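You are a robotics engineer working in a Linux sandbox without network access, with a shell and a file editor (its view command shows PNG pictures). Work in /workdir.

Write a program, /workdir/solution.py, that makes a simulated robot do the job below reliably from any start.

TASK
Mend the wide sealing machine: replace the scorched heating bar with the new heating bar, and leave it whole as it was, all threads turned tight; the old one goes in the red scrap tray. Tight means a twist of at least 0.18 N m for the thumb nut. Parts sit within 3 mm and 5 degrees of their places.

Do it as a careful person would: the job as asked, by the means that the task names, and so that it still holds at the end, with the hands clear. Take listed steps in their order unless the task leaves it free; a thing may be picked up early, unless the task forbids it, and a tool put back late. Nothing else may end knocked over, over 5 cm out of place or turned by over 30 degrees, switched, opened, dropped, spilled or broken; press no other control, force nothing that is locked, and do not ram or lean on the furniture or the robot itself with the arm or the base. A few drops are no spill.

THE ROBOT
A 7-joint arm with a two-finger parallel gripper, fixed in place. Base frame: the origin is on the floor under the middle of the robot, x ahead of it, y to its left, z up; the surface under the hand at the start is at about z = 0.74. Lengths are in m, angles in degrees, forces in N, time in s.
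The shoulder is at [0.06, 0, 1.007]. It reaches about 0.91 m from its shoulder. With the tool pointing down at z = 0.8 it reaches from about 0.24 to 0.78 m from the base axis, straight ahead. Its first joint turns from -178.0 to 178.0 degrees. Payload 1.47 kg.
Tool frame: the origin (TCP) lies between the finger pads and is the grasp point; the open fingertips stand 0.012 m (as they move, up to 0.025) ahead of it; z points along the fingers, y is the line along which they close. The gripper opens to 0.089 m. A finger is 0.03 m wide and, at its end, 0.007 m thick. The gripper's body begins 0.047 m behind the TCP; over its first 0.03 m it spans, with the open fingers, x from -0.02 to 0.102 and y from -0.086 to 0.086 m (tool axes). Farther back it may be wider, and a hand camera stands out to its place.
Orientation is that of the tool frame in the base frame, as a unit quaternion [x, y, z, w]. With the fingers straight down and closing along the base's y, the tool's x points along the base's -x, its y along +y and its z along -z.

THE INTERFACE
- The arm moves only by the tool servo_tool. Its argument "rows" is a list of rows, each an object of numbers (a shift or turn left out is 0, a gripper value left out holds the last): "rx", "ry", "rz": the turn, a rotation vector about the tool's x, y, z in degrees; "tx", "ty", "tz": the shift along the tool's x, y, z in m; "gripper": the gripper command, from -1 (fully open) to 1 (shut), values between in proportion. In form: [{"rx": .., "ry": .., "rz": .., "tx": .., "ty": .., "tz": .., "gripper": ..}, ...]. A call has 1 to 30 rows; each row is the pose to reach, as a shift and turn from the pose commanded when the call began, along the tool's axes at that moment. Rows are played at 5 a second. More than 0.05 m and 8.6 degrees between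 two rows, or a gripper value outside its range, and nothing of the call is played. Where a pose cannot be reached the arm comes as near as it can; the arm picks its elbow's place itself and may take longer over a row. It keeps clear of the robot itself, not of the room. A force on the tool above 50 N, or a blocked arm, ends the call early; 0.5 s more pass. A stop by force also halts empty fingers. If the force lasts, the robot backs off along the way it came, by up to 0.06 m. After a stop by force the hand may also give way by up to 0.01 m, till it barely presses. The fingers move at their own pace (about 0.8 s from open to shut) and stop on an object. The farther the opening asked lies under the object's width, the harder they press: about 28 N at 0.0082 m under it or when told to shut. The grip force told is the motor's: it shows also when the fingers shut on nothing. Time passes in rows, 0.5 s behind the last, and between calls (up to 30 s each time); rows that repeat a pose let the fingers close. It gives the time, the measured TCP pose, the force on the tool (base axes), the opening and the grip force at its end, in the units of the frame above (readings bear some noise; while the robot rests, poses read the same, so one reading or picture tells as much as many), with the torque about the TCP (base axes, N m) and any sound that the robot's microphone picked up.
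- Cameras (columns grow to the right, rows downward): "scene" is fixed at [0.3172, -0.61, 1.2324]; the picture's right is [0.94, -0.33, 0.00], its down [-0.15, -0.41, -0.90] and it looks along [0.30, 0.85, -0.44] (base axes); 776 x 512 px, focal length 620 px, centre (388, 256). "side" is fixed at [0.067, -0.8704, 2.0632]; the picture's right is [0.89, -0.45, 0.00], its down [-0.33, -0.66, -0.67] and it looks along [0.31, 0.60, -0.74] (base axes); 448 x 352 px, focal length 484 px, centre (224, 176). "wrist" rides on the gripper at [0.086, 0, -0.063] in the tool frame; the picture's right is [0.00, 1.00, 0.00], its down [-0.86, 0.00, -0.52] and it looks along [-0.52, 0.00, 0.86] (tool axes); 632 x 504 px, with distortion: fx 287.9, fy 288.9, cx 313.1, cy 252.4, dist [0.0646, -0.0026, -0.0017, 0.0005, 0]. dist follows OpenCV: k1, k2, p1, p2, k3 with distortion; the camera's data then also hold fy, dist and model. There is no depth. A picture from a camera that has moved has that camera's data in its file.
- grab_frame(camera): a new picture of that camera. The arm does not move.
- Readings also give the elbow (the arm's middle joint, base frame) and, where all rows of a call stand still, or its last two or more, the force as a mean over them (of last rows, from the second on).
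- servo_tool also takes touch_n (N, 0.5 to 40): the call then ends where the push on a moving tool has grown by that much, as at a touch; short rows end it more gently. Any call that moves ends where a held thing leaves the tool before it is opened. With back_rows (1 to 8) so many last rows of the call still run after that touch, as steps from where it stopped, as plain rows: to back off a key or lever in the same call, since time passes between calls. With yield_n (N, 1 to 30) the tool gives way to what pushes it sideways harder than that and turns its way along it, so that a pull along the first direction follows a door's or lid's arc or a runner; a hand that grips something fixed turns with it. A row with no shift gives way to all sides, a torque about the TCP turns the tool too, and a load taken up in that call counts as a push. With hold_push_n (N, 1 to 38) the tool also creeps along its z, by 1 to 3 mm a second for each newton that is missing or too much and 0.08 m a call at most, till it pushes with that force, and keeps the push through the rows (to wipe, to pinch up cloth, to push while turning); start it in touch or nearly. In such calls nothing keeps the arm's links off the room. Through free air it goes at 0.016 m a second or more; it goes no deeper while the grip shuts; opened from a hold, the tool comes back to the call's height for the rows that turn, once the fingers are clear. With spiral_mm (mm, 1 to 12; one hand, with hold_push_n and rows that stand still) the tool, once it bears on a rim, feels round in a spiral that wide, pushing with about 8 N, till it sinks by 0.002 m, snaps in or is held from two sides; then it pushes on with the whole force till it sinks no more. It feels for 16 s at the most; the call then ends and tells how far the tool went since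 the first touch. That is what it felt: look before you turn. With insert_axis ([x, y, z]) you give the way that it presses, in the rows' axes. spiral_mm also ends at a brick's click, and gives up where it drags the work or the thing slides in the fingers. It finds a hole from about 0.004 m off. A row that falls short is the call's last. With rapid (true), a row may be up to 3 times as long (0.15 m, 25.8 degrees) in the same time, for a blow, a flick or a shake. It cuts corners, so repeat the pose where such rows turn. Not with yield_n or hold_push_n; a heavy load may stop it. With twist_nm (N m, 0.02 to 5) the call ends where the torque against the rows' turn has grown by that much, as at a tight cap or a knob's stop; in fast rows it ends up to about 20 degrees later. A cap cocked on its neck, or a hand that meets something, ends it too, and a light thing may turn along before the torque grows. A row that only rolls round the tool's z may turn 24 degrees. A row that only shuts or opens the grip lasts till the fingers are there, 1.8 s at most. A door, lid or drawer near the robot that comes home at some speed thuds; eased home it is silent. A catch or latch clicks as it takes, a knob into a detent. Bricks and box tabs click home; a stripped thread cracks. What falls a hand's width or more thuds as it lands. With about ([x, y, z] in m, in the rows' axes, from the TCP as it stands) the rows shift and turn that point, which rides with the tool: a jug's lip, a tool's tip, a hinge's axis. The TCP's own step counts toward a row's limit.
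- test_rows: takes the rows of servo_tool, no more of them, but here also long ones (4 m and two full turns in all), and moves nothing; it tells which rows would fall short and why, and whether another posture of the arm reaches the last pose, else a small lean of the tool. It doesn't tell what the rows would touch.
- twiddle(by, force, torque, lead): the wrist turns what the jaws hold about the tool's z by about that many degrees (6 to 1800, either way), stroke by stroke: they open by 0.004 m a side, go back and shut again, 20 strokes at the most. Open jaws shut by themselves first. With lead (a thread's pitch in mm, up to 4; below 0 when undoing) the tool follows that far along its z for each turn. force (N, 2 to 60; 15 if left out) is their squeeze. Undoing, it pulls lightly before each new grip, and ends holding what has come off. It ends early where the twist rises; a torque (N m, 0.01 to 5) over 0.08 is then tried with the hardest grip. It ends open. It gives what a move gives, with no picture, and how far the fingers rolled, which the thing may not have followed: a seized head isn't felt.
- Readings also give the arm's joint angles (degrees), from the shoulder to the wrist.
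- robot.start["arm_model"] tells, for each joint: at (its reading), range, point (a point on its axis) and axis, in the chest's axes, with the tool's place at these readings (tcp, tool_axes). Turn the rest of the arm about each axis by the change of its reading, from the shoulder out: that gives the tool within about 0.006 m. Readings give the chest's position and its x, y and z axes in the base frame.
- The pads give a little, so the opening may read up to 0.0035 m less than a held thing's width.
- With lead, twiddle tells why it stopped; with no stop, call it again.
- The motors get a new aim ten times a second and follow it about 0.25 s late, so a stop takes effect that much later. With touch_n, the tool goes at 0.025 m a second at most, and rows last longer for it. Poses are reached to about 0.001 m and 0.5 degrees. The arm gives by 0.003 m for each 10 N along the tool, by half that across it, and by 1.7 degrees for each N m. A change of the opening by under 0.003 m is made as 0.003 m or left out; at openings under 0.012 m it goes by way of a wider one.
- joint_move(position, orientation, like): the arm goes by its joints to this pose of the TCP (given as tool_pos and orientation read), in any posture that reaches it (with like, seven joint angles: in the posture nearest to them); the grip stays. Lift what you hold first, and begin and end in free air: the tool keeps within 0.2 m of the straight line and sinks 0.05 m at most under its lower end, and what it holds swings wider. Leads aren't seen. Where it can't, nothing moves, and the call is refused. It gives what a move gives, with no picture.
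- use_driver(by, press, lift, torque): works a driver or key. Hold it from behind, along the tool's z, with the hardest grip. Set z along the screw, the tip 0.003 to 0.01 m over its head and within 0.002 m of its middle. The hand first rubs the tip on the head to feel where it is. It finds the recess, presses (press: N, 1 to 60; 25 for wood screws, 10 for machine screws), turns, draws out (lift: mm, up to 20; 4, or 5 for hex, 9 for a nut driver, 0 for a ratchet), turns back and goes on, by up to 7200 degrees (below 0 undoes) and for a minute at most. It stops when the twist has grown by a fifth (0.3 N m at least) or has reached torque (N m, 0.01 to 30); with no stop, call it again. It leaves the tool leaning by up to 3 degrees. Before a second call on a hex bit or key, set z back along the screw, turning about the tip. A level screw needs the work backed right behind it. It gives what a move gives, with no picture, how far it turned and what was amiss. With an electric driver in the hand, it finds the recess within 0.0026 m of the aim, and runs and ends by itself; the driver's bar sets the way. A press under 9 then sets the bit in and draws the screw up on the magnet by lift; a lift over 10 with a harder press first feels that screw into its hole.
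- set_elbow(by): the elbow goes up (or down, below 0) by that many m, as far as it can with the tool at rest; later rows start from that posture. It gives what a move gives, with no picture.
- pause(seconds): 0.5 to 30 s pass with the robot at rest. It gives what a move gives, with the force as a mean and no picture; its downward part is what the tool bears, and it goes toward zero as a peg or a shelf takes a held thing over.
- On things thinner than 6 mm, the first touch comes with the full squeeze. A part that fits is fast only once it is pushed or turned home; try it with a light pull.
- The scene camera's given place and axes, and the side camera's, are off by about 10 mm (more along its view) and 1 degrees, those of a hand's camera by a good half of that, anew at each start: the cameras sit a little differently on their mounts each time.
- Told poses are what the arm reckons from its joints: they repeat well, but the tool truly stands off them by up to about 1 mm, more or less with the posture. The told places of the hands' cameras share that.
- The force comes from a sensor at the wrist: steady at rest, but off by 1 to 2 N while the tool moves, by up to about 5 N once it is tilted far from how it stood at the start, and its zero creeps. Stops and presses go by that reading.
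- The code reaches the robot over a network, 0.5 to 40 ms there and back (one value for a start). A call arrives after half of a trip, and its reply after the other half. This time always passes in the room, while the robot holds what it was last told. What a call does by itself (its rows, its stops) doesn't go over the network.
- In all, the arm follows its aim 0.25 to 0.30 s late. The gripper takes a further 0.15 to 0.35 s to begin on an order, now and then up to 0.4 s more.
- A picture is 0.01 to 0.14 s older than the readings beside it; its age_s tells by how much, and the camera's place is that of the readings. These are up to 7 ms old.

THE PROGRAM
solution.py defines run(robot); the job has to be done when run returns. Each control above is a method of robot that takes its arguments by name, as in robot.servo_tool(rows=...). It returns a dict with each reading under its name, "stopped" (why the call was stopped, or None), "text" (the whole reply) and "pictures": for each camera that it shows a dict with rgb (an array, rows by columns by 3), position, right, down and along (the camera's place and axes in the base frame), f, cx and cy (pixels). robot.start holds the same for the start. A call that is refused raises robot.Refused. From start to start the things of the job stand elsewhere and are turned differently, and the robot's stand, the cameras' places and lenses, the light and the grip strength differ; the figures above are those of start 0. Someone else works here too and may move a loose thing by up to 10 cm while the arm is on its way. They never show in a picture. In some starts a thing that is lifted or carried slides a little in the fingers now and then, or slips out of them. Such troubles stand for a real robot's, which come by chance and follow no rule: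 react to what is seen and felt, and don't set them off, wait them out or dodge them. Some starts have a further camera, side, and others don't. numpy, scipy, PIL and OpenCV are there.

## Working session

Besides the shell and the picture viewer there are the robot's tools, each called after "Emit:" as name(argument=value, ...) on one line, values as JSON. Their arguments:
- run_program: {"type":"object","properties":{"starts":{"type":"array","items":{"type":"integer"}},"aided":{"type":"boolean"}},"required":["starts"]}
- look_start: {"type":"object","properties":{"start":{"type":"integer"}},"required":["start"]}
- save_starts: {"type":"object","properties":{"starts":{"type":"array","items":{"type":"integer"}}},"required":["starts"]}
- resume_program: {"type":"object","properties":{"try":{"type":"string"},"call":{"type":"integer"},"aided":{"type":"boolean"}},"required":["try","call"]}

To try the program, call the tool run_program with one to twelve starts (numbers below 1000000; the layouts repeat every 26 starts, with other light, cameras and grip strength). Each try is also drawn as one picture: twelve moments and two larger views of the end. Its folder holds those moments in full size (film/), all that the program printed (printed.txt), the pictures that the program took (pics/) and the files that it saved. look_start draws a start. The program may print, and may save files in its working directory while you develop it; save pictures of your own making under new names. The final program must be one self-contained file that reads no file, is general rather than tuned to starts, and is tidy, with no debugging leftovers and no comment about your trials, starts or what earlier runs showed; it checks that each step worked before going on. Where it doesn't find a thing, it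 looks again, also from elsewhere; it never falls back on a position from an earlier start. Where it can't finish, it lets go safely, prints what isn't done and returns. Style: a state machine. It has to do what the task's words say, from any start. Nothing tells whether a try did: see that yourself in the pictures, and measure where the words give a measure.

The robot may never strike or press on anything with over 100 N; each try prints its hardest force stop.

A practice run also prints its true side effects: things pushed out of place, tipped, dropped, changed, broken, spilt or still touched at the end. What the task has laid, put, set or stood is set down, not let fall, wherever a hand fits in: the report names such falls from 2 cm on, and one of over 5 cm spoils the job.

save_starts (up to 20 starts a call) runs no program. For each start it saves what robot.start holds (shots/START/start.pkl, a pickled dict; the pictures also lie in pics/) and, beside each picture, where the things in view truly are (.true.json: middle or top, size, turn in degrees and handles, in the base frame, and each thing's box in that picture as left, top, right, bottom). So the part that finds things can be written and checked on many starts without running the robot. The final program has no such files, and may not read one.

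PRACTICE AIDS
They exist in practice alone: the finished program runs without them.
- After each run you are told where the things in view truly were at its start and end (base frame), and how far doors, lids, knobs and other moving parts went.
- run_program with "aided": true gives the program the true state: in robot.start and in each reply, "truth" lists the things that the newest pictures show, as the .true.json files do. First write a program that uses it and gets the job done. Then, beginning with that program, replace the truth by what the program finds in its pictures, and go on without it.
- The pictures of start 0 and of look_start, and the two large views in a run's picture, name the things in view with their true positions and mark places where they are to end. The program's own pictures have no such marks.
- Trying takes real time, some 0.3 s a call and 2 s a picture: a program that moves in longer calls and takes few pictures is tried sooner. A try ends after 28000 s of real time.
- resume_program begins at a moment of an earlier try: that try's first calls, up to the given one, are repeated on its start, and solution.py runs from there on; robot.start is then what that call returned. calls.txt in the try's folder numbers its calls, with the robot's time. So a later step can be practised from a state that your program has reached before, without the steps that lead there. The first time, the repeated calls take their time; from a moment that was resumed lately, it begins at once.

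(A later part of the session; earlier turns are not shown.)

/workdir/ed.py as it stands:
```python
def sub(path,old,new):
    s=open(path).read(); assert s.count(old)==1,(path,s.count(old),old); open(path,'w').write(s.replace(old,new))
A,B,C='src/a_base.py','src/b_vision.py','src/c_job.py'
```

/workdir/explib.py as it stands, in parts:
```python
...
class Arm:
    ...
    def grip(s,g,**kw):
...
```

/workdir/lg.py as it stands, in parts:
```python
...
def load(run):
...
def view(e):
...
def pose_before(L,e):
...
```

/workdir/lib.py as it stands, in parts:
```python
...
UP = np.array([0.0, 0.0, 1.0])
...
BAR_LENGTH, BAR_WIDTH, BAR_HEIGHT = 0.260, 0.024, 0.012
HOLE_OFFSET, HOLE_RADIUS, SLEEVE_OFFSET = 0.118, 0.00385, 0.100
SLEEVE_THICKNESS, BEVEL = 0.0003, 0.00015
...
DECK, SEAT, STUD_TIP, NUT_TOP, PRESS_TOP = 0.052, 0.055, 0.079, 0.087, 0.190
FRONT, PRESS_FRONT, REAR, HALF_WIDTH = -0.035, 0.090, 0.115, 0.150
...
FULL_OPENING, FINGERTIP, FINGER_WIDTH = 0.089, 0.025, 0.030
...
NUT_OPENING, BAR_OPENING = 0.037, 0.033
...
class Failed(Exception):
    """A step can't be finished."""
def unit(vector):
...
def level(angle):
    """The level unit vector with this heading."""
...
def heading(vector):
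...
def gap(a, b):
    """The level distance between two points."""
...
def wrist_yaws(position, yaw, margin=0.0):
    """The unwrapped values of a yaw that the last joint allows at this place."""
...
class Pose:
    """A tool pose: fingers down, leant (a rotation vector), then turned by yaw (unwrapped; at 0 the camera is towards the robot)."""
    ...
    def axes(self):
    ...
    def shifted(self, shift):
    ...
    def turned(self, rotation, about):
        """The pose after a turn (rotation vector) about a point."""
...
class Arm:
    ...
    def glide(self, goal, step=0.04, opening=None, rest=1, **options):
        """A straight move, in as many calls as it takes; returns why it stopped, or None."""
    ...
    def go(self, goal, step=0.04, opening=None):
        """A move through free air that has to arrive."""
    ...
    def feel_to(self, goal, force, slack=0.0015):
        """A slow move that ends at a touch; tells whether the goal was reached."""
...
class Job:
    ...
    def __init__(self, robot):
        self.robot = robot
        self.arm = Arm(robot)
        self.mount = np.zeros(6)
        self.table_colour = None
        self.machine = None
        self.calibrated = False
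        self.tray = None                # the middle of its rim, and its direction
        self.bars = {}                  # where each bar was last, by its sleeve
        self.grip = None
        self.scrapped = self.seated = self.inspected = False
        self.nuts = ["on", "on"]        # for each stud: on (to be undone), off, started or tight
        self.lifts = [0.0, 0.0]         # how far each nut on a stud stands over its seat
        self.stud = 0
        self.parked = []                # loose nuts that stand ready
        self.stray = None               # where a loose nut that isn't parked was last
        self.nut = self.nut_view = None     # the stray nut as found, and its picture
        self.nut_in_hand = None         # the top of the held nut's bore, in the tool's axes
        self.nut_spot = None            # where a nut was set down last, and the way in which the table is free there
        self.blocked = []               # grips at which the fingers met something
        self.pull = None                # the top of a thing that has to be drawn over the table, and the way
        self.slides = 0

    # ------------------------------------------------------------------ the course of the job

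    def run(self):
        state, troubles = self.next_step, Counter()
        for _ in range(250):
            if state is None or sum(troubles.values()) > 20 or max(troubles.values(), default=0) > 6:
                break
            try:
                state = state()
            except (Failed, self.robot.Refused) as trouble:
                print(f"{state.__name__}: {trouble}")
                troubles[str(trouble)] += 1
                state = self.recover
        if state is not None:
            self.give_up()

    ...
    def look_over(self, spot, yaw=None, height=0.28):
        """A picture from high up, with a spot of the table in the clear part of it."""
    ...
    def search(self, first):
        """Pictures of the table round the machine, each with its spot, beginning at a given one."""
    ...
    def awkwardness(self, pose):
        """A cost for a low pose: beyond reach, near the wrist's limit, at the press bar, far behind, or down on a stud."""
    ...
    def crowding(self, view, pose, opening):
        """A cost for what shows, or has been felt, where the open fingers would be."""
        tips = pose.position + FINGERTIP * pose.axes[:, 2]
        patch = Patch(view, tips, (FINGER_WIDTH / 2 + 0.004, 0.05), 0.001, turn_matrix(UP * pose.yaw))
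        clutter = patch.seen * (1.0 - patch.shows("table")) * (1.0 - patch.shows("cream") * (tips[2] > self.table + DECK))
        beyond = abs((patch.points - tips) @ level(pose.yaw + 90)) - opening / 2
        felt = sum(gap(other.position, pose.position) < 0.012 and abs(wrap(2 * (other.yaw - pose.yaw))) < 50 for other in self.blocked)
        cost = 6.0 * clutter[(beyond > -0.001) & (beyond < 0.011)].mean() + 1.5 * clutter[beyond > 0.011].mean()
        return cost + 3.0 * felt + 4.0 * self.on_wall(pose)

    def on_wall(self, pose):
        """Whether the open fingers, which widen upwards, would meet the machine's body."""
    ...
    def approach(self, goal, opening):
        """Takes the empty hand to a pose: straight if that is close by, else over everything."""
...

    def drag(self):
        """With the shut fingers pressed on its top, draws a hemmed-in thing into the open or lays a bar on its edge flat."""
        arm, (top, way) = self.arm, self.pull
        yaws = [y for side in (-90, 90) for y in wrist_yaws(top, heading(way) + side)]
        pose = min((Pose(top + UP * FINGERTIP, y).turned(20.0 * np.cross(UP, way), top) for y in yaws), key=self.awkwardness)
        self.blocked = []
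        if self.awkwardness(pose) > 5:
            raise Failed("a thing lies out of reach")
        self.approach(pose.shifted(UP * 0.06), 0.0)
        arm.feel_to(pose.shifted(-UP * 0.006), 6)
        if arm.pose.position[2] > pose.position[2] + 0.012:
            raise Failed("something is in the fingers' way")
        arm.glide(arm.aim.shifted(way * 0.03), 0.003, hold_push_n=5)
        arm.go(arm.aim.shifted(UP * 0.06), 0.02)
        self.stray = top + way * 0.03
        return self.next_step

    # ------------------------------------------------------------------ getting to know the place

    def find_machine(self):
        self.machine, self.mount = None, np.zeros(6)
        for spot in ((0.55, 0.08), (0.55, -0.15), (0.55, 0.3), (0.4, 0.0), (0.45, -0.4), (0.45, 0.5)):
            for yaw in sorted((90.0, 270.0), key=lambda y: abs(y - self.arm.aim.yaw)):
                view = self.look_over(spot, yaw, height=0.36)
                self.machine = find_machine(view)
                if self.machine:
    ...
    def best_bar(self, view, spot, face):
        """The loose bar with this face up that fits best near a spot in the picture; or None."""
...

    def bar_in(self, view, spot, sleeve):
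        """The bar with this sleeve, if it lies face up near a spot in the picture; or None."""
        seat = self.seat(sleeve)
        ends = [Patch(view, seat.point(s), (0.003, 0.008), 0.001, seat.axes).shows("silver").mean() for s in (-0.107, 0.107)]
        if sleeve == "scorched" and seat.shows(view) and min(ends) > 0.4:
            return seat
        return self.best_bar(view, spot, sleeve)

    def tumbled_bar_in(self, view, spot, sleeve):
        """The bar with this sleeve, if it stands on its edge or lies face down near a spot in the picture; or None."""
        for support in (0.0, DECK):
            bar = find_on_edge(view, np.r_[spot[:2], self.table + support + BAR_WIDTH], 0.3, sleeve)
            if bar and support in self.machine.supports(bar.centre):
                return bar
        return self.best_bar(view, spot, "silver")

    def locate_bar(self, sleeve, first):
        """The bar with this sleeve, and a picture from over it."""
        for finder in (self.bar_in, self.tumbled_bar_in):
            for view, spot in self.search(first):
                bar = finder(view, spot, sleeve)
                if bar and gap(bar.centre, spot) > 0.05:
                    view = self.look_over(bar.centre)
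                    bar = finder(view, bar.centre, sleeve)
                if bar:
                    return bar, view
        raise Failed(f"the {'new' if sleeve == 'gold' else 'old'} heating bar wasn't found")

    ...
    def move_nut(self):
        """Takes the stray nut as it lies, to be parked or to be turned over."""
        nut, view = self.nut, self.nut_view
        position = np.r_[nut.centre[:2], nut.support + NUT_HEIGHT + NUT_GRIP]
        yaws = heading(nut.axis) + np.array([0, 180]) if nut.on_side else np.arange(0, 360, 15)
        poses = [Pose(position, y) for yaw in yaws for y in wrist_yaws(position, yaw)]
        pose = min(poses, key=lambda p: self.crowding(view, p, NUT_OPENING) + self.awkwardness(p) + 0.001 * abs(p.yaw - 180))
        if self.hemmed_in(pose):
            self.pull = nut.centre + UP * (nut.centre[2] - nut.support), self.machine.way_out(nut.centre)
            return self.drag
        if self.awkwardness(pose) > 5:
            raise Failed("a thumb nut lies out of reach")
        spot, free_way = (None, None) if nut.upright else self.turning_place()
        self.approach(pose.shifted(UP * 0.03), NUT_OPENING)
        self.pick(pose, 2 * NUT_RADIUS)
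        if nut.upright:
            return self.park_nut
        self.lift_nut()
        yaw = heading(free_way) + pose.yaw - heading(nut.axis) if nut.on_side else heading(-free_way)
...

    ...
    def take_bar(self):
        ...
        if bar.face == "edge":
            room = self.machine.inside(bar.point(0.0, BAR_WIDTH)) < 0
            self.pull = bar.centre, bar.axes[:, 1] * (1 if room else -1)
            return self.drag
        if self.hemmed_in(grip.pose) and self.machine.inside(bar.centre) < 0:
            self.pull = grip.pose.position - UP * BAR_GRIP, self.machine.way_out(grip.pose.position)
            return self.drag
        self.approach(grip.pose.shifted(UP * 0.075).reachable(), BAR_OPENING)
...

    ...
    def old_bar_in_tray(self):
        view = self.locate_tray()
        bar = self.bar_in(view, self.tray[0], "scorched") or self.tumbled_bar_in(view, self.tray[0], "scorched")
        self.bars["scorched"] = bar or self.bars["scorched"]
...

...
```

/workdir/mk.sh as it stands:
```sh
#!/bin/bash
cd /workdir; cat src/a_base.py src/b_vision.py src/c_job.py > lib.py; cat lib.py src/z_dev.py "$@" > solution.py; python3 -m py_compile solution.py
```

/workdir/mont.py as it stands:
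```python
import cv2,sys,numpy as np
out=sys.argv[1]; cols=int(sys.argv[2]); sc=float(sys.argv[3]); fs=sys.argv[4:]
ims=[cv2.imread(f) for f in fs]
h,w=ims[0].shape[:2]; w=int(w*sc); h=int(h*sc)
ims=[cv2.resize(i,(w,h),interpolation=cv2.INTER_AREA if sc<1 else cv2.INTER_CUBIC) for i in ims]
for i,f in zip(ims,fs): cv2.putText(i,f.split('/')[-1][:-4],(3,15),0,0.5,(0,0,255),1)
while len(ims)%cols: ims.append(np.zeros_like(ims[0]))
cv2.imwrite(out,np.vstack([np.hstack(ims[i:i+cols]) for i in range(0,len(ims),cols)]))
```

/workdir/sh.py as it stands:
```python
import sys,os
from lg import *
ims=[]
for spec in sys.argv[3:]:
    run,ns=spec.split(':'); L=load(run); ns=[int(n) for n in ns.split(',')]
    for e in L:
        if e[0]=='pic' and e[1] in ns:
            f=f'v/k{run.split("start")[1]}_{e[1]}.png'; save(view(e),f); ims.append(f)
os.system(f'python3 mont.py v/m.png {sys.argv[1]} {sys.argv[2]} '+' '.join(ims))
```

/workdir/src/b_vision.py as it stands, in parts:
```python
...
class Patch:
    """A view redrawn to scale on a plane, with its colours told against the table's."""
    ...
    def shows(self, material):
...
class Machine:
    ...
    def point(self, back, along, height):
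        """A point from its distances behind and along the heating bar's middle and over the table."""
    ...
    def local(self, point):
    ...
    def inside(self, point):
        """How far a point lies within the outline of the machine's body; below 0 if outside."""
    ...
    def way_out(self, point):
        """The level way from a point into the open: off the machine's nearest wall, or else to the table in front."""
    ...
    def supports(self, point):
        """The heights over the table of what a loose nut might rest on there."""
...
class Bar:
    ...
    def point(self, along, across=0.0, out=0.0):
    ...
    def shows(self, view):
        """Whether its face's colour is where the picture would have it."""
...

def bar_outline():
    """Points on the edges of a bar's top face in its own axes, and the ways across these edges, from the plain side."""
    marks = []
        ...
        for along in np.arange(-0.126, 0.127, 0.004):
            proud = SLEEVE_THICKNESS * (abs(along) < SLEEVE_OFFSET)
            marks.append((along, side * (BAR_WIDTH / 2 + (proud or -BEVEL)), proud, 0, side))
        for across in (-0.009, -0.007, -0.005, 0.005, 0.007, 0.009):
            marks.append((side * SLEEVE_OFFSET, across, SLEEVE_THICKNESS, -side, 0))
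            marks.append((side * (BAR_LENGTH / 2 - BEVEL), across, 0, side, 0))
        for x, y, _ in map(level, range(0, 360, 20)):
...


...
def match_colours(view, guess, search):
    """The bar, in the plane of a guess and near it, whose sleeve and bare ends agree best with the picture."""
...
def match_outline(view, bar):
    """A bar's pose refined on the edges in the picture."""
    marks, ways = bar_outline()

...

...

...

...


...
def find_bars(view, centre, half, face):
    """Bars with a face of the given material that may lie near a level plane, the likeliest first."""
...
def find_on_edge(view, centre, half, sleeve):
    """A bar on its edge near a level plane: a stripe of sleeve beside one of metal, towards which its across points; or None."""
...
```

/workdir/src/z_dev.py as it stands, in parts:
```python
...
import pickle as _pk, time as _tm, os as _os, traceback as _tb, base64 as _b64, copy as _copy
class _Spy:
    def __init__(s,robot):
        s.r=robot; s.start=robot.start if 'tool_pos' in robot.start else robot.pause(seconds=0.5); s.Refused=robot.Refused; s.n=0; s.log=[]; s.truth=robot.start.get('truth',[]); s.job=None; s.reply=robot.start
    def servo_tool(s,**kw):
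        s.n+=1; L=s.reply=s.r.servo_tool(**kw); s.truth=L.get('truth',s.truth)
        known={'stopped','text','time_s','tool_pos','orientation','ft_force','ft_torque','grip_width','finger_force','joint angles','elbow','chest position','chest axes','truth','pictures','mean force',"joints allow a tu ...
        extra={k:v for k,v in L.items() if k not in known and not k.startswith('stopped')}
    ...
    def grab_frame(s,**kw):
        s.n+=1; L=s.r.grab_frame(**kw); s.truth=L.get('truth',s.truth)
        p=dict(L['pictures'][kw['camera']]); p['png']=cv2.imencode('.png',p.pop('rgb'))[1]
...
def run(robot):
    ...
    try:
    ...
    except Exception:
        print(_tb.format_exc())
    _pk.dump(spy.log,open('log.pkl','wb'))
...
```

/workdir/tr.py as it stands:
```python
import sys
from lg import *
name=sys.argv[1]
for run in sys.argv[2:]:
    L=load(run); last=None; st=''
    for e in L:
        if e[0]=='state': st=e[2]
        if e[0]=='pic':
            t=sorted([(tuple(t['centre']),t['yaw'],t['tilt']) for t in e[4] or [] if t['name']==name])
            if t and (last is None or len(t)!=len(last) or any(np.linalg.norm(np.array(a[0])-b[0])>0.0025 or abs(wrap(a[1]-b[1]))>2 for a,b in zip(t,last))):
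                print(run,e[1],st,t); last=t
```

```bash
cd /workdir; cat > p4.py <<'E'
from ed import *
sub(B,'''def bar_outline():
''','''def bar_outline(sleeved):
''')
sub(B,'''            proud = SLEEVE_THICKNESS * (abs(along) < SLEEVE_OFFSET)
''','''            proud = SLEEVE_THICKNESS * (sleeved and abs(along) < SLEEVE_OFFSET)
''')
sub(B,'''            marks.append((side * SLEEVE_OFFSET, across, SLEEVE_THICKNESS, -side, 0))
''','''            if sleeved:
                marks.append((side * SLEEVE_OFFSET, across, SLEEVE_THICKNESS, -side, 0))
''')
sub(B,"marks, ways = bar_outline()",'marks, ways = bar_outline(sleeved=bar.face != "silver")')
sub(C,"if bar and support in self.machine.supports(bar.centre):","if bar and support in self.machine.supports(bar.centre) and self.machine.local(bar.centre)[0] < REAR + 0.04:")
E
python3 p4.py; ./mk.sh; cat > t9.py <<'E'
from lg import *
L=load('022_start101')
for n in (187,189,191,185):
    e=[e for e in L if e[0]=='pic' and e[1]==n][0]; v=view(e); p=pose_before(L,e); spot=p.position+0.03*level(p.yaw)
    for h in (0.017,0.045):
        for g in find_bars(v,np.r_[spot[:2],0.74+h],0.33,'silver'):
            c=match_colours(v,g,0.02); b=match_outline(v,c); print(n,h,g.centre.round(3),c.centre.round(3),b.centre.round(3),round(b.share,2))
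E
python3 t9.py
```

```text
187 0.017 [0.565 0.186 0.757] [0.566 0.182 0.757] [0.566 0.182 0.749] 1.0
187 0.017 [0.613 0.129 0.757] [0.612 0.128 0.757] [0.619 0.096 0.721] 0.12
187 0.017 [0.613 0.201 0.757] [0.612 0.18  0.757] [0.619 0.197 0.724] 0.02
187 0.017 [0.562 0.237 0.757] [0.563 0.216 0.757] [0.563 0.216 0.749] 0.0
187 0.045 [0.565 0.18  0.785] [0.565 0.183 0.785] [0.566 0.183 0.754] 0.73
187 0.045 [0.607 0.21  0.785] [0.606 0.198 0.785] [0.619 0.207 0.724] 0.19
187 0.045 [0.607 0.15  0.785] [0.606 0.159 0.785] [0.619 0.097 0.722] 0.15
187 0.045 [0.562 0.234 0.785] [0.564 0.189 0.785] [0.565 0.19  0.754] 0.46
189 0.017 [0.565 0.182 0.757] [0.565 0.185 0.757] [0.566 0.182 0.75 ] 1.0
189 0.017 [0.613 0.203 0.757] [0.615 0.203 0.757] [0.623 0.205 0.734] 0.12
189 0.017 [0.616 0.131 0.757] [0.615 0.152 0.757] [0.624 0.131 0.733] 0.04
189 0.017 [0.562 0.233 0.757] [0.563 0.211 0.757] [0.563 0.209 0.751] 0.02
189 0.045 [0.559 0.206 0.785] [0.559 0.205 0.785] [0.566 0.182 0.75 ] 1.0
189 0.045 [0.607 0.155 0.785] [0.606 0.154 0.785] [0.624 0.107 0.732] 0.12
189 0.045 [0.607 0.221 0.785] [0.606 0.2   0.785] [0.623 0.205 0.734] 0.12
189 0.045 [0.604 0.104 0.785] [0.606 0.138 0.785] [0.624 0.09  0.732] 0.17
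191 0.017 [0.568 0.182 0.757] [0.567 0.185 0.757] [0.566 0.182 0.751] 1.0
191 0.017 [ 0.847 -0.022  0.757] [ 0.847 -0.042  0.757] [ 0.826 -0.074  0.791] 0.12
191 0.017 [0.598 0.131 0.757] [0.567 0.186 0.757] [0.566 0.182 0.751] 1.0
191 0.017 [0.598 0.224 0.757] [0.6   0.204 0.757] [0.586 0.212 0.69 ] 0.12
191 0.045 [ 0.832 -0.007  0.785] [0.83  0.008 0.785] [ 0.841 -0.082  0.768] 0.15
191 0.045 [0.574 0.206 0.785] [0.574 0.206 0.785] [0.566 0.182 0.751] 1.0
191 0.045 [0.835 0.044 0.785] [0.83  0.023 0.785] [ 0.827 -0.021  0.793] 0.04
191 0.045 [ 0.832 -0.058  0.785] [ 0.831 -0.027  0.785] [0.828 0.019 0.791] 0.0
185 0.017 [0.566 0.19  0.757] [0.567 0.187 0.757] [0.566 0.181 0.75 ] 1.0
185 0.017 [0.608 0.16  0.757] [0.608 0.181 0.757] [0.609 0.17  0.74 ] 0.17
185 0.017 [0.608 0.22  0.757] [0.608 0.196 0.757] [0.609 0.185 0.74 ] 0.21
185 0.017 [0.563 0.244 0.757] [0.564 0.222 0.757] [0.563 0.218 0.751] 0.02
185 0.045 [0.569 0.208 0.785] [0.567 0.225 0.785] [0.565 0.202 0.753] 0.48
185 0.045 [0.605 0.169 0.785] [0.607 0.19  0.785] [0.609 0.123 0.74 ] 0.06
185 0.045 [0.566 0.259 0.785] [0.566 0.238 0.785] [0.565 0.199 0.751] 0.19
185 0.045 [0.605 0.118 0.785] [0.607 0.139 0.785] [0.611 0.001 0.725] 0.21
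```

```bash
cd /workdir; grep -v '!!' runs/022_start104/printed.txt | cut -c1-110 | uniq -c | tail -n +14; python3 tr.py 'thumb nut' 022_start104 | cut -c14-200 | tail -22; cat runs/022_start104/states.txt | tr ' ' '\n' | awk -F@ '$2>380' | tr '\n' ' '
```

```text
      1 DROP 384 start_nut [-0.    -0.119  0.12 ]
      1 start_nut: the held thing has left the fingers
      7 move_nut: the fingers have no good hold on what they were to take
      6 move_nut: something is in the fingers' way
      1 Thumb nut 1 is tight at 0.33 N m.
      1 take_nut: a thumb nut has gone from its place
      1 Thumb nut 2 is tight at 0.33 N m.
      1 Done: the old bar is in the scrap tray, the new one is in its place, and both nuts are tight.
      1 real 1862 calls 752 sim 1441.6
161 find_nut [((0.42, 0.15, 0.75), -118.0, 0), ((0.421, 0.011, 0.75), 136.0, 0)]
191 take_bar [((0.39, 0.238, 0.75), -119.0, 0), ((0.421, 0.011, 0.75), 136.0, 0)]
276 take_bar [((0.385, 0.0, 0.75), 173.0, 0), ((0.39, 0.238, 0.75), -119.0, 0)]
328 park_nut [((0.39, 0.238, 0.75), -119.0, 0), ((0.42, 0.01, 0.841), 83.0, 1)]
338 find_nut [((0.39, 0.238, 0.75), -119.0, 0), ((0.42, 0.011, 0.75), 83.0, 0)]
351 find_nut [((0.39, 0.238, 0.75), -119.0, 0), ((0.458, 0.038, 0.75), -73.0, 0)]
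366 park_nut [((0.39, 0.238, 0.75), -119.0, 0), ((0.42, 0.01, 0.841), -162.0, 0)]
376 find_nut [((0.39, 0.238, 0.75), -119.0, 0), ((0.422, 0.01, 0.75), -163.0, 0)]
389 find_nut [((0.39, 0.238, 0.75), -119.0, 0), ((0.498, -0.024, 0.802), -132.0, 0)]
410 find_nut [((0.39, 0.238, 0.75), -119.0, 0), ((0.499, -0.027, 0.802), -132.0, 0)]
450 find_nut [((0.39, 0.238, 0.75), -119.0, 0), ((0.501, -0.024, 0.802), -131.0, 0)]
539 find_nut [((0.39, 0.238, 0.75), -119.0, 0), ((0.469, -0.033, 0.754), 30.0, 90)]
547 find_nut [((0.39, 0.238, 0.75), -119.0, 0), ((0.463, -0.037, 0.753), -154.0, 90)]
561 find_nut [((0.39, 0.238, 0.75), -119.0, 0), ((0.457, -0.042, 0.753), -157.0, 90)]
586 find_nut [((0.39, 0.238, 0.75), -119.0, 0), ((0.42, 0.073, 0.753), 0.0, 90)]
600 find_nut [((0.39, 0.238, 0.75), -119.0, 0), ((0.421, 0.07, 0.75), -43.0, 0)]
610 start_nut [((0.39, 0.238, 0.75), -119.0, 0), ((0.531, -0.038, 0.841), 6.0, 1)]
663 take_nut [((0.39, 0.238, 0.75), -119.0, 0), ((0.53, -0.038, 0.817), -29.0, 0)]
682 park_nut [((0.419, 0.149, 0.841), -29.0, 1), ((0.53, -0.038, 0.817), -29.0, 0)]
692 find_nut [((0.42, 0.15, 0.75), -28.0, 0), ((0.53, -0.038, 0.817), -29.0, 0)]
701 start_nut [((0.529, 0.199, 0.841), 60.0, 1), ((0.53, -0.038, 0.817), -29.0, 0)]
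750 inspect [((0.53, -0.038, 0.817), -29.0, 0), ((0.53, 0.198, 0.817), 31.0, 0)]
start_nut@381 recover@384 find_nut@387 move_nut@400 recover@405 find_nut@408 move_nut@410 recover@413 find_nut@416 move_nut@418 recover@421 find_nut@424 move_nut@426 recover@429 find_nut@432 move_nut@434 recover@437 find_nut@440 move_nut@442 recover@445 find_nut@448 move_nut@450 recover@453 find_nut@456 move_nut@458 recover@461 find_nut@464 move_nut@466 recover@471 find_nut@474 move_nut@476 recover@481 find_nut@484 move_nut@486 drag_clear@486 find_nut@492 move_nut@500 recover@505 find_nut@508 move_nut@510 recover@515 find_nut@518 move_nut@520 recover@525 find_nut@528 move_nut@530 drag_clear@530 find_nut@537 move_nut@539 drag_clear@539 find_nut@544 move_nut@553 drag_clear@553 find_nut@558 move_nut@568 find_nut@583 turn_nut@586 find_nut@597 take_nut@600 start_nut@607 tighten_nut@615 snug_nut@649 take_nut@659 recover@663 find_nut@666 move_nut@673 park_nut@678 find_nut@689 take_nut@692 start_nut@697 tighten_nut@706 snug_nut@738 inspect@747 
```

```bash
cd /workdir; python3 mv.py 022_start104 400 420 | cut -c1-170;  python3 mv.py 022_start104 458 492 | cut -c1-170 | grep -v recover | head -30; python3 sh.py 2 0.9 022_start104:409,417
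```

```text
400 pic ['examine', 'find_nut'] []
== move_nut
401 752.5 [0.5049 0.0451 0.9801] 89.8 [-0.1 -0.1] F [-0.5, 0.5, 0.5] T [-0.08, -0.08, 0.01] 0.06  
402 756.0 [ 0.5017 -0.0259  0.9797] 195.1 [-0.2  0.1] F [-0.2, 0.7, 0.4] T [-0.1, -0.01, 0.01] 0.0369  
403 757.4 [ 0.5014 -0.0265  0.8659] 194.9 [-0.2  0.1] F [-0.6, 0.5, 0.5] T [-0.08, -0.09, 0.0] 0.0369  
404 759.8 [ 0.5015 -0.0256  0.8362] 195.1 [ 0.2 -0.3] F [-0.3, 0.5, 0.6] T [-0.08, -0.04, 0.01] 0.0369 {'touch_n': 6} 
405 761.4 [ 0.5015 -0.0256  0.8362] 195.1 [ 0.2 -0.3] F [-0.3, 0.5, 0.6] T [-0.08, -0.04, 0.01] 0.0  
== recover
406 763.2 [ 0.5014 -0.0257  0.8362] 195.1 [ 0.2 -0.3] F [-0.2, 0.7, 0.6] T [-0.12, -0.03, 0.0] 0.0369  
407 764.5 [ 0.5018 -0.0258  0.8863] 195.1 [ 0.2 -0.1] F [-0.5, 0.5, 0.6] T [-0.09, -0.06, 0.01] 0.0369  
408 766.0 [ 0.5012 -0.0257  0.9802] 195.1 [ 0.2 -0.1] F [-0.3, 0.6, 0.5] T [-0.1, -0.05, 0.0] 0.0369  
== find_nut
409 767.3 [ 0.434  -0.0437  0.9196] 195.1 [ 0.2 -0.1] F [-0.4, 0.7, 0.6] T [-0.11, -0.06, 0.0] 0.06  
410 pic ['examine', 'find_nut'] []
== move_nut
411 770.9 [ 0.5018 -0.0251  0.8663] 195.1 [ 0.2 -0.3] F [-0.5, 0.7, 0.9] T [-0.12, -0.06, 0.01] 0.0369  
412 773.3 [ 0.5014 -0.0249  0.8362] 195.1 [ 0.2 -0.1] F [-0.6, 0.6, 0.7] T [-0.11, -0.09, 0.0] 0.0369 {'touch_n': 6} 
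413 775.1 [ 0.5016 -0.0248  0.8363] 195.1 [0. 0.] F [-0.4, 0.6, 0.7] T [-0.1, -0.05, 0.0] 0.0  
== recover
414 776.6 [ 0.5015 -0.0247  0.8362] 195.1 [0. 0.] F [-0.4, 0.5, 0.6] T [-0.08, -0.06, 0.0] 0.0369  
415 778.0 [ 0.5018 -0.0248  0.8867] 195.1 [ 0.1 -0. ] F [-0.3, 0.6, 0.5] T [-0.1, -0.04, 0.0] 0.0369  
416 779.4 [ 0.5014 -0.0253  0.9805] 195.1 [0.1 0.1] F [-0.3, 0.7, 0.6] T [-0.12, -0.03, 0.01] 0.0369  
== find_nut
417 780.8 [ 0.434  -0.0433  0.9197] 195.1 [0.1 0.1] F [-0.3, 0.6, 0.6] T [-0.11, -0.05, 0.0] 0.06  
418 pic ['examine', 'find_nut'] []
== move_nut
419 784.3 [ 0.5026 -0.0257  0.8662] 195.1 [0. 0.] F [0.0, 0.8, 0.6] T [-0.14, -0.01, 0.0] 0.0369  
420 786.6 [ 0.5023 -0.0254  0.8361] 195.1 [ 0.1 -0. ] F [-0.5, 0.4, 0.6] T [-0.07, -0.06, 0.01] 0.0369 {'touch_n': 6} 
458 pic ['examine', 'find_nut'] []
== move_nut
459 850.6 [ 0.5007 -0.0232  0.8492] 195.1 [-0.2 -0.1] F [-0.3, 0.7, 1.0] T [-0.12, -0.04, 0.0] 0.0369  
460 852.6 [ 0.5012 -0.0238  0.8311] 195.1 [-0.1  0. ] F [-0.8, 1.4, 3.2] T [-0.12, -0.03, 0.0] 0.0369 {'touch_n': 6} stopped in row 7: the force on the tool chang
461 853.7 [ 0.5011 -0.0245  0.831 ] 194.9 [0.1 0.1] F [-0.8, 0.9, 2.4] T [-0.11, -0.04, -0.01] 0.0369 {'touch_n': 6} stopped in row 3: the force on the tool chang
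462 854.7 [ 0.5012 -0.0246  0.831 ] 194.9 [0.1 0.1] F [-0.7, 0.7, 1.9] T [-0.13, -0.02, -0.01] 0.0369  
463 856.1 [ 0.5008 -0.0239  0.8809] 194.9 [0.  0.1] F [-0.3, 0.5, 1.0] T [-0.07, -0.04, 0.0] 0.0369  
464 857.5 [ 0.501  -0.0237  0.98  ] 194.9 [0.  0.2] F [-0.3, 0.6, 0.9] T [-0.11, -0.04, 0.0] 0.0369  
== find_nut
465 858.8 [ 0.4328 -0.042   0.9196] 194.9 [0.  0.2] F [-0.2, 0.7, 1.1] T [-0.11, -0.03, 0.01] 0.06  
466 pic ['examine', 'find_nut'] []
== move_nut
467 862.2 [ 0.4335 -0.0417  0.98  ] 194.9 [0.  0.2] F [-0.5, 0.6, 1.0] T [-0.1, -0.06, -0.01] 0.06  
468 863.8 [ 0.5012 -0.0233  0.9793] 164.9 [ 0.  -0.2] F [-0.3, 0.6, 1.1] T [-0.11, -0.06, 0.01] 0.0369  
469 865.4 [ 0.5007 -0.0227  0.8492] 164.9 [ 0.2 -0.1] F [-0.3, 0.7, 1.2] T [-0.12, -0.05, -0.01] 0.0369  
470 867.4 [ 0.5009 -0.0231  0.8314] 164.9 [ 0.1 -0.1] F [-0.9, 0.4, 2.7] T [-0.11, -0.02, 0.01] 0.0369 {'touch_n': 6} stopped in row 7: the force on the tool chang
471 868.4 [ 0.5011 -0.0226  0.8314] 164.9 [0.1 0. ] F [-1.0, 0.4, 2.5] T [-0.1, -0.01, 0.0] 0.0369 {'touch_n': 6} stopped in row 3: the force on the tool chang
472 869.4 [ 0.5007 -0.0233  0.8314] 164.9 [ 0.1 -0.1] F [-0.1, 0.8, 1.3] T [-0.13, -0.01, 0.0] 0.0369  
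473 870.8 [ 0.501  -0.0231  0.8812] 164.9 [0.1 0. ] F [-0.4, 1.0, 1.0] T [-0.15, -0.04, -0.01] 0.0369  
474 872.2 [ 0.5007 -0.0232  0.9797] 164.9 [0.1 0. ] F [-0.3, 0.6, 1.1] T [-0.11, -0.04, -0.01] 0.0369  
== find_nut
475 873.6 [ 0.4334 -0.0051  0.9196] 164.9 [0.2 0. ] F [-0.1, 0.7, 1.2] T [-0.11, -0.01, -0.01] 0.06  
476 pic ['examine', 'find_nut'] []
== move_nut
477 877.0 [ 0.4336 -0.0051  0.9799] 164.9 [0. 0.] F [0.0, 0.7, 1.1] T [-0.12, 0.0, 0.0] 0.06  
478 879.3 [ 0.5012 -0.0245  0.9792] 224.9 [-0.3  0.2] F [-0.2, 0.8, 1.0] T [-0.13, -0.03, 0.01] 0.0369  
479 880.9 [ 0.501  -0.0237  0.8491] 225.0 [-0.1  0. ] F [-0.4, 0.9, 1.2] T [-0.15, -0.06, -0.01] 0.0369  
480 882.9 [ 0.501 -0.024  0.831] 225.0 [-0.   0.3] F [-0.7, 1.4, 2.6] T [-0.12, -0.03, 0.0] 0.0369 {'touch_n': 6} stopped in row 7: the force on the tool chang
481 884.0 [ 0.5015 -0.0245  0.831 ] 224.9 [0.2 0.2] F [-0.2, 0.8, 1.8] T [-0.1, -0.01, 0.0] 0.0369 {'touch_n': 6} stopped in row 3: the force on the tool chang
482 885.0 [ 0.5006 -0.0241  0.831 ] 225.0 [0.2 0.2] F [-0.3, 0.7, 1.0] T [-0.12, -0.03, -0.01] 0.0369  Traceback (most recent call last):
  File "/workdir/mont.py", line 4, in <module>
    h,w=ims[0].shape[:2]; w=int(w*sc); h=int(h*sc)
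        ~~~^^^
IndexError: list index out of range
```

View /workdir/v/m.png

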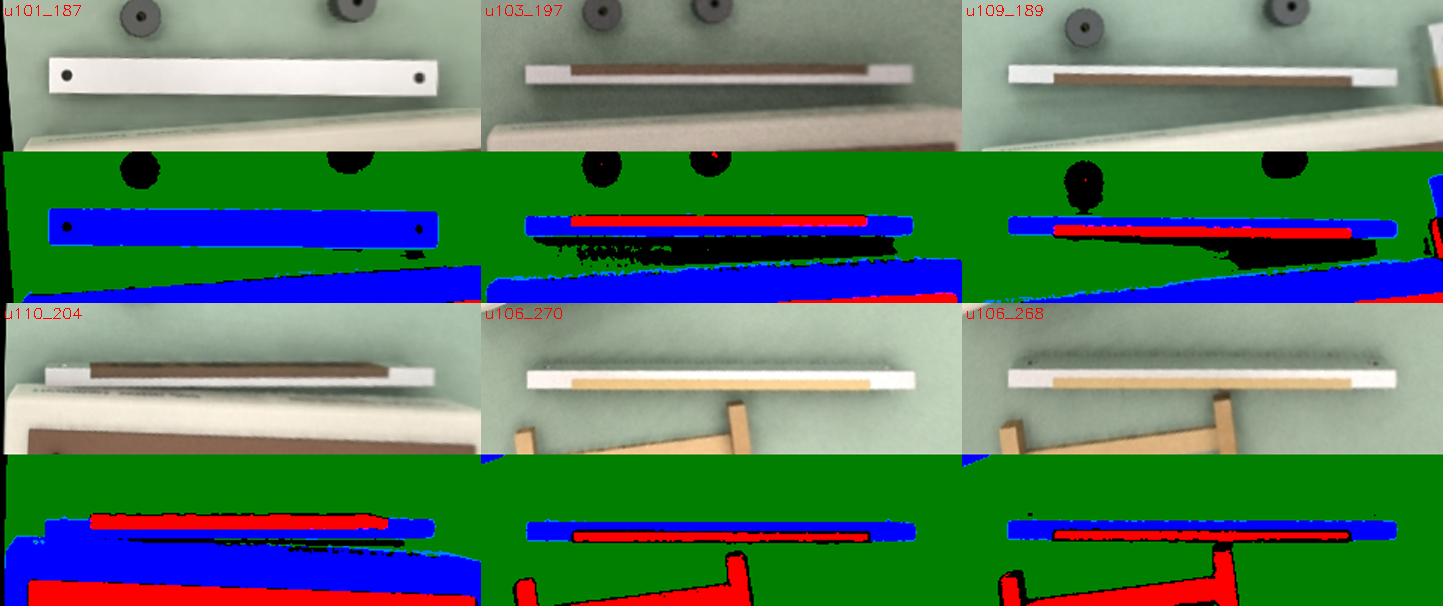

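```bash
cd /workdir; cat > p5.py <<'E'
from ed import *
sub(C,'''        return cost + 3.0 * felt + 4.0 * self.on_wall(pose)
''','''        return cost + 3.0 * felt + 4.0 * self.on_wall(pose) + 4.0 * self.on_seat(pose, opening)

    def on_seat(self, pose, opening):
        """Whether the open fingertips would come down on the bar's place."""
        corners = np.array(list(product((-1, 0, 1), (-1, 1), (1,)))) * [FINGER_WIDTH / 2, opening / 2 + 0.004, FINGERTIP]
        tips = np.array([self.machine.local(tip) for tip in pose.position + corners @ pose.axes.T])
        return bool((abs(tips) < [BAR_WIDTH / 2 + 0.003, BAR_LENGTH / 2 + 0.003, SEAT + BAR_HEIGHT]).all(axis=1).any())
''')
sub(C,'''        yaws = heading(nut.axis) + np.array([0, 180]) if nut.on_side else np.arange(0, 360, 15)
        poses = [Pose(position, y) for yaw in yaws for y in wrist_yaws(position, yaw)]
        pose = min(poses, key=lambda p: self.crowding(view, p, NUT_OPENING) + self.awkwardness(p) + 0.001 * abs(p.yaw - 180))
''','''        yaws = heading(nut.axis) + np.array([0, 180]) if nut.on_side else self.machine.yaw + np.arange(0, 360, 15)
        poses = [Pose(position + aside * level(y), y) for yaw in yaws for y in wrist_yaws(position, yaw) for aside in (0, -0.005, 0.005)]
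        pose = min(poses, key=lambda p: self.crowding(view, p, NUT_OPENING) + self.awkwardness(p)
                   + 150.0 * gap(p.position, position) + 0.001 * abs(p.yaw - 180))
''')
E
python3 p5.py; python3 rs.py 022_start104:384:recover 022_start107:256:recover 022_start101:179:recover 022_start103:189:recover 022_start110:196:recover 022_start112:188:recover 022_start106:262:recover 022_start109:181:recover
```

```text
022_start104 384 recover (717.6, (0.531, -0.039, 0.86))
022_start107 256 recover (474.1, (0.53, -0.087, 0.861))
022_start101 179 recover (370.6, (0.546, 0.234, 0.883))
022_start103 189 recover (393.7, (0.546, 0.115, 0.88))
022_start110 196 recover (388.2, (0.425, 0.114, 0.881))
022_start112 188 recover (393.1, (0.503, 0.412, 0.883))
022_start106 262 recover (496.9, (0.481, -0.192, 0.881))
022_start109 181 recover (384.2, (0.545, 0.215, 0.884))
```

```bash
cd /workdir; cat > hk_stop.py <<'E'

def _HOOK(job,spy):
    job.arm.slipped=not job.arm.holding
    key=lambda:(job.scrapped,job.seated,job.nuts.count('tight')); k0=key(); ns=job.next_step
    def next_step():
        return ns() if key()==k0 else None
    job.next_step=next_step
E
EXTRA=hk_stop.py python3 rs.py 022_start104:384:recover 022_start107:256:recover 022_start101:179:recover 022_start103:189:recover 022_start110:196:recover 022_start112:188:recover 022_start106:262:recover 022_start109:181:recover >/dev/null
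```

```text
(no output)
```

Emit:
resume_program(try="022_start103", call=189, aided=true)

```text
start 103: the program ran to its end; ended at 4176 s after 894 calls; force stops 29, the hardest at 60 N; side effects: none; picture: runs/023_start103/film.png
truly, at the start (base frame, m): new heating bar middle [0.602, -0.171, 0.758], turned -166.0 degrees; thumb nut middle [0.63, 0.198, 0.817], turned -90.0 degrees; thumb nut middle [0.63, -0.038, 0.817], turned -90.0 degrees; scorched heating bar middle [0.63, 0.08, 0.801], turned -90.0 degrees; scrap tray top [0.69, 0.35, 0.744], turned -90.0 degrees; soy cracker pack middle [0.579, -0.353, 0.767], turned -16.0 degrees; soy cracker pack middle [0.579, -0.434, 0.767], turned -53.0 degrees; shrimp cracker pack middle [0.66, -0.353, 0.767], turned 95.0 degrees
truly, at the end (base frame, m): new heating bar middle [0.602, -0.171, 0.758], turned -166.0 degrees; thumb nut middle [0.512, 0.15, 0.75], turned -120.0 degrees; thumb nut middle [0.517, 0.074, 0.75], turned -125.0 degrees; scorched heating bar middle [0.69, 0.346, 0.75], turned 1.0 degrees; scrap tray top [0.69, 0.351, 0.744], turned -90.0 degrees; red scrap tray middle [0.69, 0.351, 0.754], turned -90.0 degrees; press bar middle [0.749, 0.08, 0.908], turned to 100.0 degrees (shut 0.0, open 100.0)
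truly, parts that move: press bar turns from 0 (shut) to 100 (open) degrees: 100 at the start, 100 to 100 on the way, 100 at the end
drag: the arm didn't get to [0.538 0.111 0.836] (None)
real 5015 calls 1083 sim 4175.6
```

```bash
cd /workdir; head -c 900 runs/023_start103/states.txt; echo; tail -c 300 runs/023_start103/states.txt; head -20 runs/023_start103/notes.txt | cut -c1-200; python3 tr.py 'scorched heating bar' 023_start103 | cut -c14-| head -30
```

```text
recover@189 take_bar@192 drag@215 take_bar@221 drag@247 take_bar@253 drag@278 take_bar@284 drag@307 take_bar@313 drag@336 take_bar@342 drag@365 take_bar@371 drag@394 take_bar@400 drag@423 take_bar@429 drag@452 take_bar@458 drag@481 take_bar@486 drag@511 take_bar@517 drag@540 take_bar@545 drag@568 take_bar@573 drag@596 take_bar@602 drag@625 take_bar@631 drag@654 take_bar@660 drag@683 take_bar@688 drag@711 take_bar@716 drag@739 take_bar@745 drag@768 take_bar@773 drag@796 take_bar@802 drag@827 take_bar@833 drag@858 take_bar@864 drag@887 take_bar@893 drag@916 take_bar@922 drag@945 take_bar@951 drag@976 take_bar@982 drag@1007 take_bar@1013 drag@1036 take_bar@1041 drag@1046 recover@1053 take_bar@1056 scrap_old_bar@1069

ag@739 take_bar@745 drag@768 take_bar@773 drag@796 take_bar@802 drag@827 take_bar@833 drag@858 take_bar@864 drag@887 take_bar@893 drag@916 take_bar@922 drag@945 take_bar@951 drag@976 take_bar@982 drag@1007 take_bar@1013 drag@1036 take_bar@1041 drag@1046 recover@1053 take_bar@1056 scrap_old_bar@1069
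   !! 220 509.5 [0.5786, 0.077, 0.7877] 0.0 stopped in row 8: the force on the tool passed its limit at 57 N (the  {'stops so far': '1, the hardest at 57 N'}
   !! 221 511.1 [0.5778, 0.0759, 0.8481] 0.0  {'stops so far': '1, the hardest at 57 N'}
   !! 222 512.8 [0.5778, 0.0766, 1.0196] 0.0  {'stops so far': '1, the hardest at 57 N'}
   !! 223 515.2 [0.6225, 0.3417, 1.0198] 0.0887  {'stops so far': '1, the hardest at 57 N'}
   !! 225 517.6 [0.5664, 0.105, 1.0183] 0.0887  {'stops so far': '1, the hardest at 57 N'}
   !! 227 528.5 [0.5103, 0.1096, 1.0191] 0.0887  {'stops so far': '1, the hardest at 57 N'}
   !! 229 539.8 [0.6599, 0.1106, 1.0181] 0.0887  {'stops so far': '1, the hardest at 57 N'}
   !! 231 551.8 [0.6307, -0.1704, 1.0183] 0.0887  {'stops so far': '1, the hardest at 57 N'}
   !! 233 565.7 [0.603, 0.3732, 1.0193] 0.0887  {'stops so far': '1, the hardest at 57 N'}
   !! 235 576.1 [0.4512, -0.191, 1.0189] 0.0887  {'stops so far': '1, the hardest at 57 N'}
   !! 237 588.7 [0.448, 0.4097, 1.0195] 0.0887  {'stops so far': '1, the hardest at 57 N'}
   !! 238 590.0 [0.4484, 0.4095, 1.1007] 0.0887  {'stops so far': '1, the hardest at 57 N'}
JM 239 [-90. -34. 110.  68.  33.  97. -62.] [ 45.  19.   2.  70.  -1.  91. -43.] 593.5 None
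   !! 240 594.8 [0.4493, 0.41, 1.0191] 0.0887  {'stops so far': '1, the hardest at 57 N'}
   !! 242 608.8 [0.6384, -0.3165, 1.0174] 0.0887  {'stops so far': '1, the hardest at 57 N'}
   !! 244 621.1 [0.5493, 0.4431, 1.0191] 0.0887  {'stops so far': '1, the hardest at 57 N'}
   !! 246 624.5 [0.5666, 0.1058, 1.0182] 0.0887  {'stops so far': '1, the hardest at 57 N'}
   !! 248 629.3 [0.5746, 0.0769, 0.8446] 0.0  {'stops so far': '1, the hardest at 57 N'}
   !! 249 633.4 [0.576, 0.0774, 0.7874] 0.0 stopped in row 18: the force on the tool changed by as much as was ask {'stops so far': '1, the hardest at 57 N'}
   !! 250 634.5 [0.5779, 0.0777, 0.7876] 0.0 stopped in row 3: the force on the tool changed by as much as was aske {'stops so far': '1, the hardest at 57 N'}
195 take_bar [((0.567, 0.075, 0.752), -87.0, 90)]
605 take_bar [((0.564, 0.075, 0.752), -87.0, 90)]
748 take_bar [((0.561, 0.075, 0.752), -87.0, 90)]
1016 take_bar [((0.558, 0.075, 0.752), -87.0, 90)]
1044 take_bar [((0.572, 0.075, 0.746), -89.0, 0)]
1059 take_bar [((0.547, 0.076, 0.746), -86.0, 0)]
1070 scrap_old_bar [((0.544, 0.076, 0.78), -86.0, 0)]
1075 scrap_old_bar [((0.639, 0.344, 0.859), 1.0, 0)]
1083 scrap_old_bar [((0.69, 0.346, 0.75), 1.0, 0)]
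```

```bash
cd /workdir; cat > p6.py <<'E'
from ed import *
s=open(C).read(); i=s.index('    def drag(self):'); j=s.index('    # ------------------------------------------------------------------ getting to know')
s=s[:i]+'''    def drag(self):
        """With the shut fingers pressed on its top, draws a hemmed-in thing into the open or lays a bar on its edge flat."""
        arm, (top, shift) = self.arm, self.pull
        self.troubles["a thing has to be dragged"] += 1
        self.blocked = []
        out = unit(shift) * np.copysign(1.0, shift @ self.machine.way_out(top))
        yaws = [y for side in (-90, 90) for y in wrist_yaws(top, heading(out) + side)]
        poses = [Pose(top + UP * FINGERTIP, y).turned(20.0 * np.cross(UP, out), top).shifted(-0.003 * out) for y in yaws]
        pose = min(poses, key=self.awkwardness)
        if self.awkwardness(pose) > 5:
            raise Failed("a thing lies out of reach")
        self.approach(pose.shifted(UP * 0.06), 0.0)
        arm.feel_to(pose.shifted(-UP * 0.006), 6)
        if arm.pose.position[2] > pose.position[2] + 0.012:
            raise Failed("something is in the fingers' way")
        arm.glide(arm.aim.shifted(shift), 0.003, hold_push_n=5, touch_n=15)
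        arm.go(arm.aim.shifted(UP * 0.06), 0.02)
        self.stray = top + shift
        return self.next_step

'''+s[j:]
open(C,'w').write(s)
sub(C,"self.machine.way_out(nut.centre)\n","0.03 * self.machine.way_out(nut.centre)\n")
sub(C,"self.machine.way_out(grip.pose.position)\n","0.03 * self.machine.way_out(grip.pose.position)\n")
sub(C,'''            room = self.machine.inside(bar.point(0.0, BAR_WIDTH)) < 0
            self.pull = bar.centre, bar.axes[:, 1] * (1 if room else -1)
''','''            face_down = not self.scrapped and self.machine.inside(bar.point(0.0, 0.06)) > 0
            self.pull = bar.centre, (-0.018 if face_down else 0.018) * bar.axes[:, 1]
''')
sub(C,"the top of a thing that has to be drawn over the table, and the way","the top of a thing that has to be dragged, and its shift")
sub(C,"        self.slides = 0\n\n","        self.slides = 0\n        self.troubles = Counter()\n\n")
sub(C,'''        state, troubles = self.next_step, Counter()
        for _ in range(250):
            if state is None or sum(troubles.values()) > 20 or max(troubles.values(), default=0) > 6:
''','''        state = self.next_step
        for _ in range(200):
            if state is None or sum(self.troubles.values()) > 24 or max(self.troubles.values(), default=0) > 7:
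''')
sub(C,"                troubles[str(trouble)] += 1","                self.troubles[str(trouble)] += 1")
s=open(C).read(); i=s.index('    def bar_in(self'); j=s.index('''        raise Failed(f"the {'new' if''')
s=s[:i]+'''    def bar_on_edge(self, view, spot, sleeve):
        for support in (0.0, DECK):
            bar = find_on_edge(view, np.r_[spot[:2], self.table + support + BAR_WIDTH], 0.3, sleeve)
            if bar and support in self.machine.supports(bar.centre) and self.machine.local(bar.centre)[0] < REAR + 0.04:
                return bar
        return None

    def bar_in(self, view, spot, sleeve):
        """The bar with this sleeve, however it lies, if it is near a spot in the picture; or None."""
        seat = self.seat(sleeve)
        ends = [Patch(view, seat.point(s), (0.003, 0.008), 0.001, seat.axes).shows("silver").mean() for s in (-0.107, 0.107)]
        if sleeve == "scorched" and seat.shows(view) and min(ends) > 0.4:
            return seat
        return self.best_bar(view, spot, sleeve) or self.bar_on_edge(view, spot, sleeve) or self.best_bar(view, spot, "silver")

    def locate_bar(self, sleeve, first):
        """The bar with this sleeve, and a picture from over it."""
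        for view, spot in self.search(first):
            bar = self.bar_in(view, spot, sleeve)
            if bar and gap(bar.centre, spot) > 0.05:
                view = self.look_over(bar.centre)
                bar = self.bar_in(view, bar.centre, sleeve)
            if bar:
                return bar, view
'''+s[j:]
open(C,'w').write(s)
sub(C,''' or self.tumbled_bar_in(view, self.tray[0], "scorched")''','')
D='src/z_dev.py'
sub(D,"        s.n+=1; L=s.r.grab_frame(**kw)","        if _tm.time()-s.t0>_LIMIT: raise RuntimeError('dev time limit')\n        s.n+=1; L=s.r.grab_frame(**kw)")
sub(D,"s.r=robot; s.start","s.t0=_tm.time(); s.r=robot; s.start")
sub(D,"class _Spy:","_LIMIT=2400\nclass _Spy:")
sub(D,"known={'stopped',","known={'stops so far','stopped',")
sub(D,"        print(_tb.format_exc())","        print(_tb.format_exc()[-700:])")
E
python3 p6.py; echo "_LIMIT=420" >> hk_stop.py
EXTRA=hk_stop.py python3 rs.py 022_start104:384:recover 022_start107:256:recover 022_start101:179:recover 022_start103:189:recover 022_start110:196:recover 022_start112:188:recover 022_start106:262:recover 022_start109:181:recover >/dev/null
```

```text
(no output)
```

Emit:
resume_program(try="022_start103", call=189, aided=true)

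```text
start 103: the program ran to its end; ended at 495 s after 41 calls; force stops 0; side effects: none; picture: runs/024_start103/film.png
truly, at the start (base frame, m): new heating bar middle [0.602, -0.171, 0.758], turned -166.0 degrees; thumb nut middle [0.63, 0.198, 0.817], turned -90.0 degrees; thumb nut middle [0.63, -0.038, 0.817], turned -90.0 degrees; scorched heating bar middle [0.63, 0.08, 0.801], turned -90.0 degrees; scrap tray top [0.69, 0.35, 0.744], turned -90.0 degrees; soy cracker pack middle [0.579, -0.353, 0.767], turned -16.0 degrees; soy cracker pack middle [0.579, -0.434, 0.767], turned -53.0 degrees; shrimp cracker pack middle [0.66, -0.353, 0.767], turned 95.0 degrees
truly, at the end (base frame, m): new heating bar middle [0.602, -0.171, 0.758], turned -166.0 degrees; thumb nut middle [0.452, 0.151, 0.75], turned -119.0 degrees; thumb nut middle [0.519, 0.075, 0.75], turned -126.0 degrees; scorched heating bar middle [0.69, 0.345, 0.75], turned 1.0 degrees; scrap tray top [0.69, 0.35, 0.744], turned -90.0 degrees; red scrap tray middle [0.69, 0.35, 0.754], turned -90.0 degrees; press bar middle [0.749, 0.08, 0.908], turned to 100.0 degrees (shut 0.0, open 100.0)
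truly, parts that move: press bar turns from 0 (shut) to 100 (open) degrees: 100 at the start, 100 to 100 on the way, 100 at the end
real 120 calls 230 sim 495.4
```

Emit:
resume_program(try="022_start106", call=262, aided=true)

```text
start 106: the program ran to its end; ended at 592 s after 46 calls; force stops 0; side effects: none; picture: runs/025_start106/film.png
truly, at the start (base frame, m): new heating bar middle [0.553, -0.216, 0.755], turned -148.0 degrees; thumb nut middle [0.53, 0.148, 0.817], turned -90.0 degrees; thumb nut middle [0.53, -0.088, 0.817], turned -90.0 degrees; scorched heating bar middle [0.53, 0.03, 0.801], turned -90.0 degrees; scrap tray top [0.59, 0.3, 0.744], turned -90.0 degrees; press bar middle [0.649, 0.03, 0.908], turned to 100.0 degrees (shut 0.0, open 100.0); red scrap tray middle [0.59, 0.3, 0.754], turned -90.0 degrees
truly, at the end (base frame, m): new heating bar middle [0.53, 0.03, 0.801], turned -90.0 degrees; thumb nut middle [0.42, 0.1, 0.75], turned -116.0 degrees; thumb nut middle [0.42, 0.029, 0.75], turned -20.0 degrees; scorched heating bar middle [0.589, 0.302, 0.75], turned 1.0 degrees; scrap tray top [0.59, 0.299, 0.744], turned -89.0 degrees; press bar middle [0.649, 0.03, 0.908], turned to 100.0 degrees (shut 0.0, open 100.0); red scrap tray middle [0.59, 0.299, 0.754], turned -89.0 degrees; bar rest middle [0.588, -0.255, 0.746], turned 14.0 degrees; leaflet middle [0.881, -0.019, 0.873], turned -91.0 degrees
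truly, parts that move: press bar turns from 0 (shut) to 100 (open) degrees: 100 at the start, 100 to 100 on the way, 100 at the end
real 137 calls 308 sim 592.4
```

```bash
cd /workdir; for d in runs/024* runs/025*; do cat $d/states.txt; cut -c1-220 $d/notes.txt; done
```

```text
recover@189 take_bar@192 drag@197 take_bar@203 scrap_old_bar@216
recover@262 take_bar@265 drag@270 take_bar@277 seat_new_bar@288 lower_new_bar@302cut: runs/024_start103/notes.txt: No such file or directory
cut: runs/025_start106/notes.txt: No such file or directory
```

```bash
cd /workdir; ./mk.sh z_stress.py
```

```text
(no output)
```

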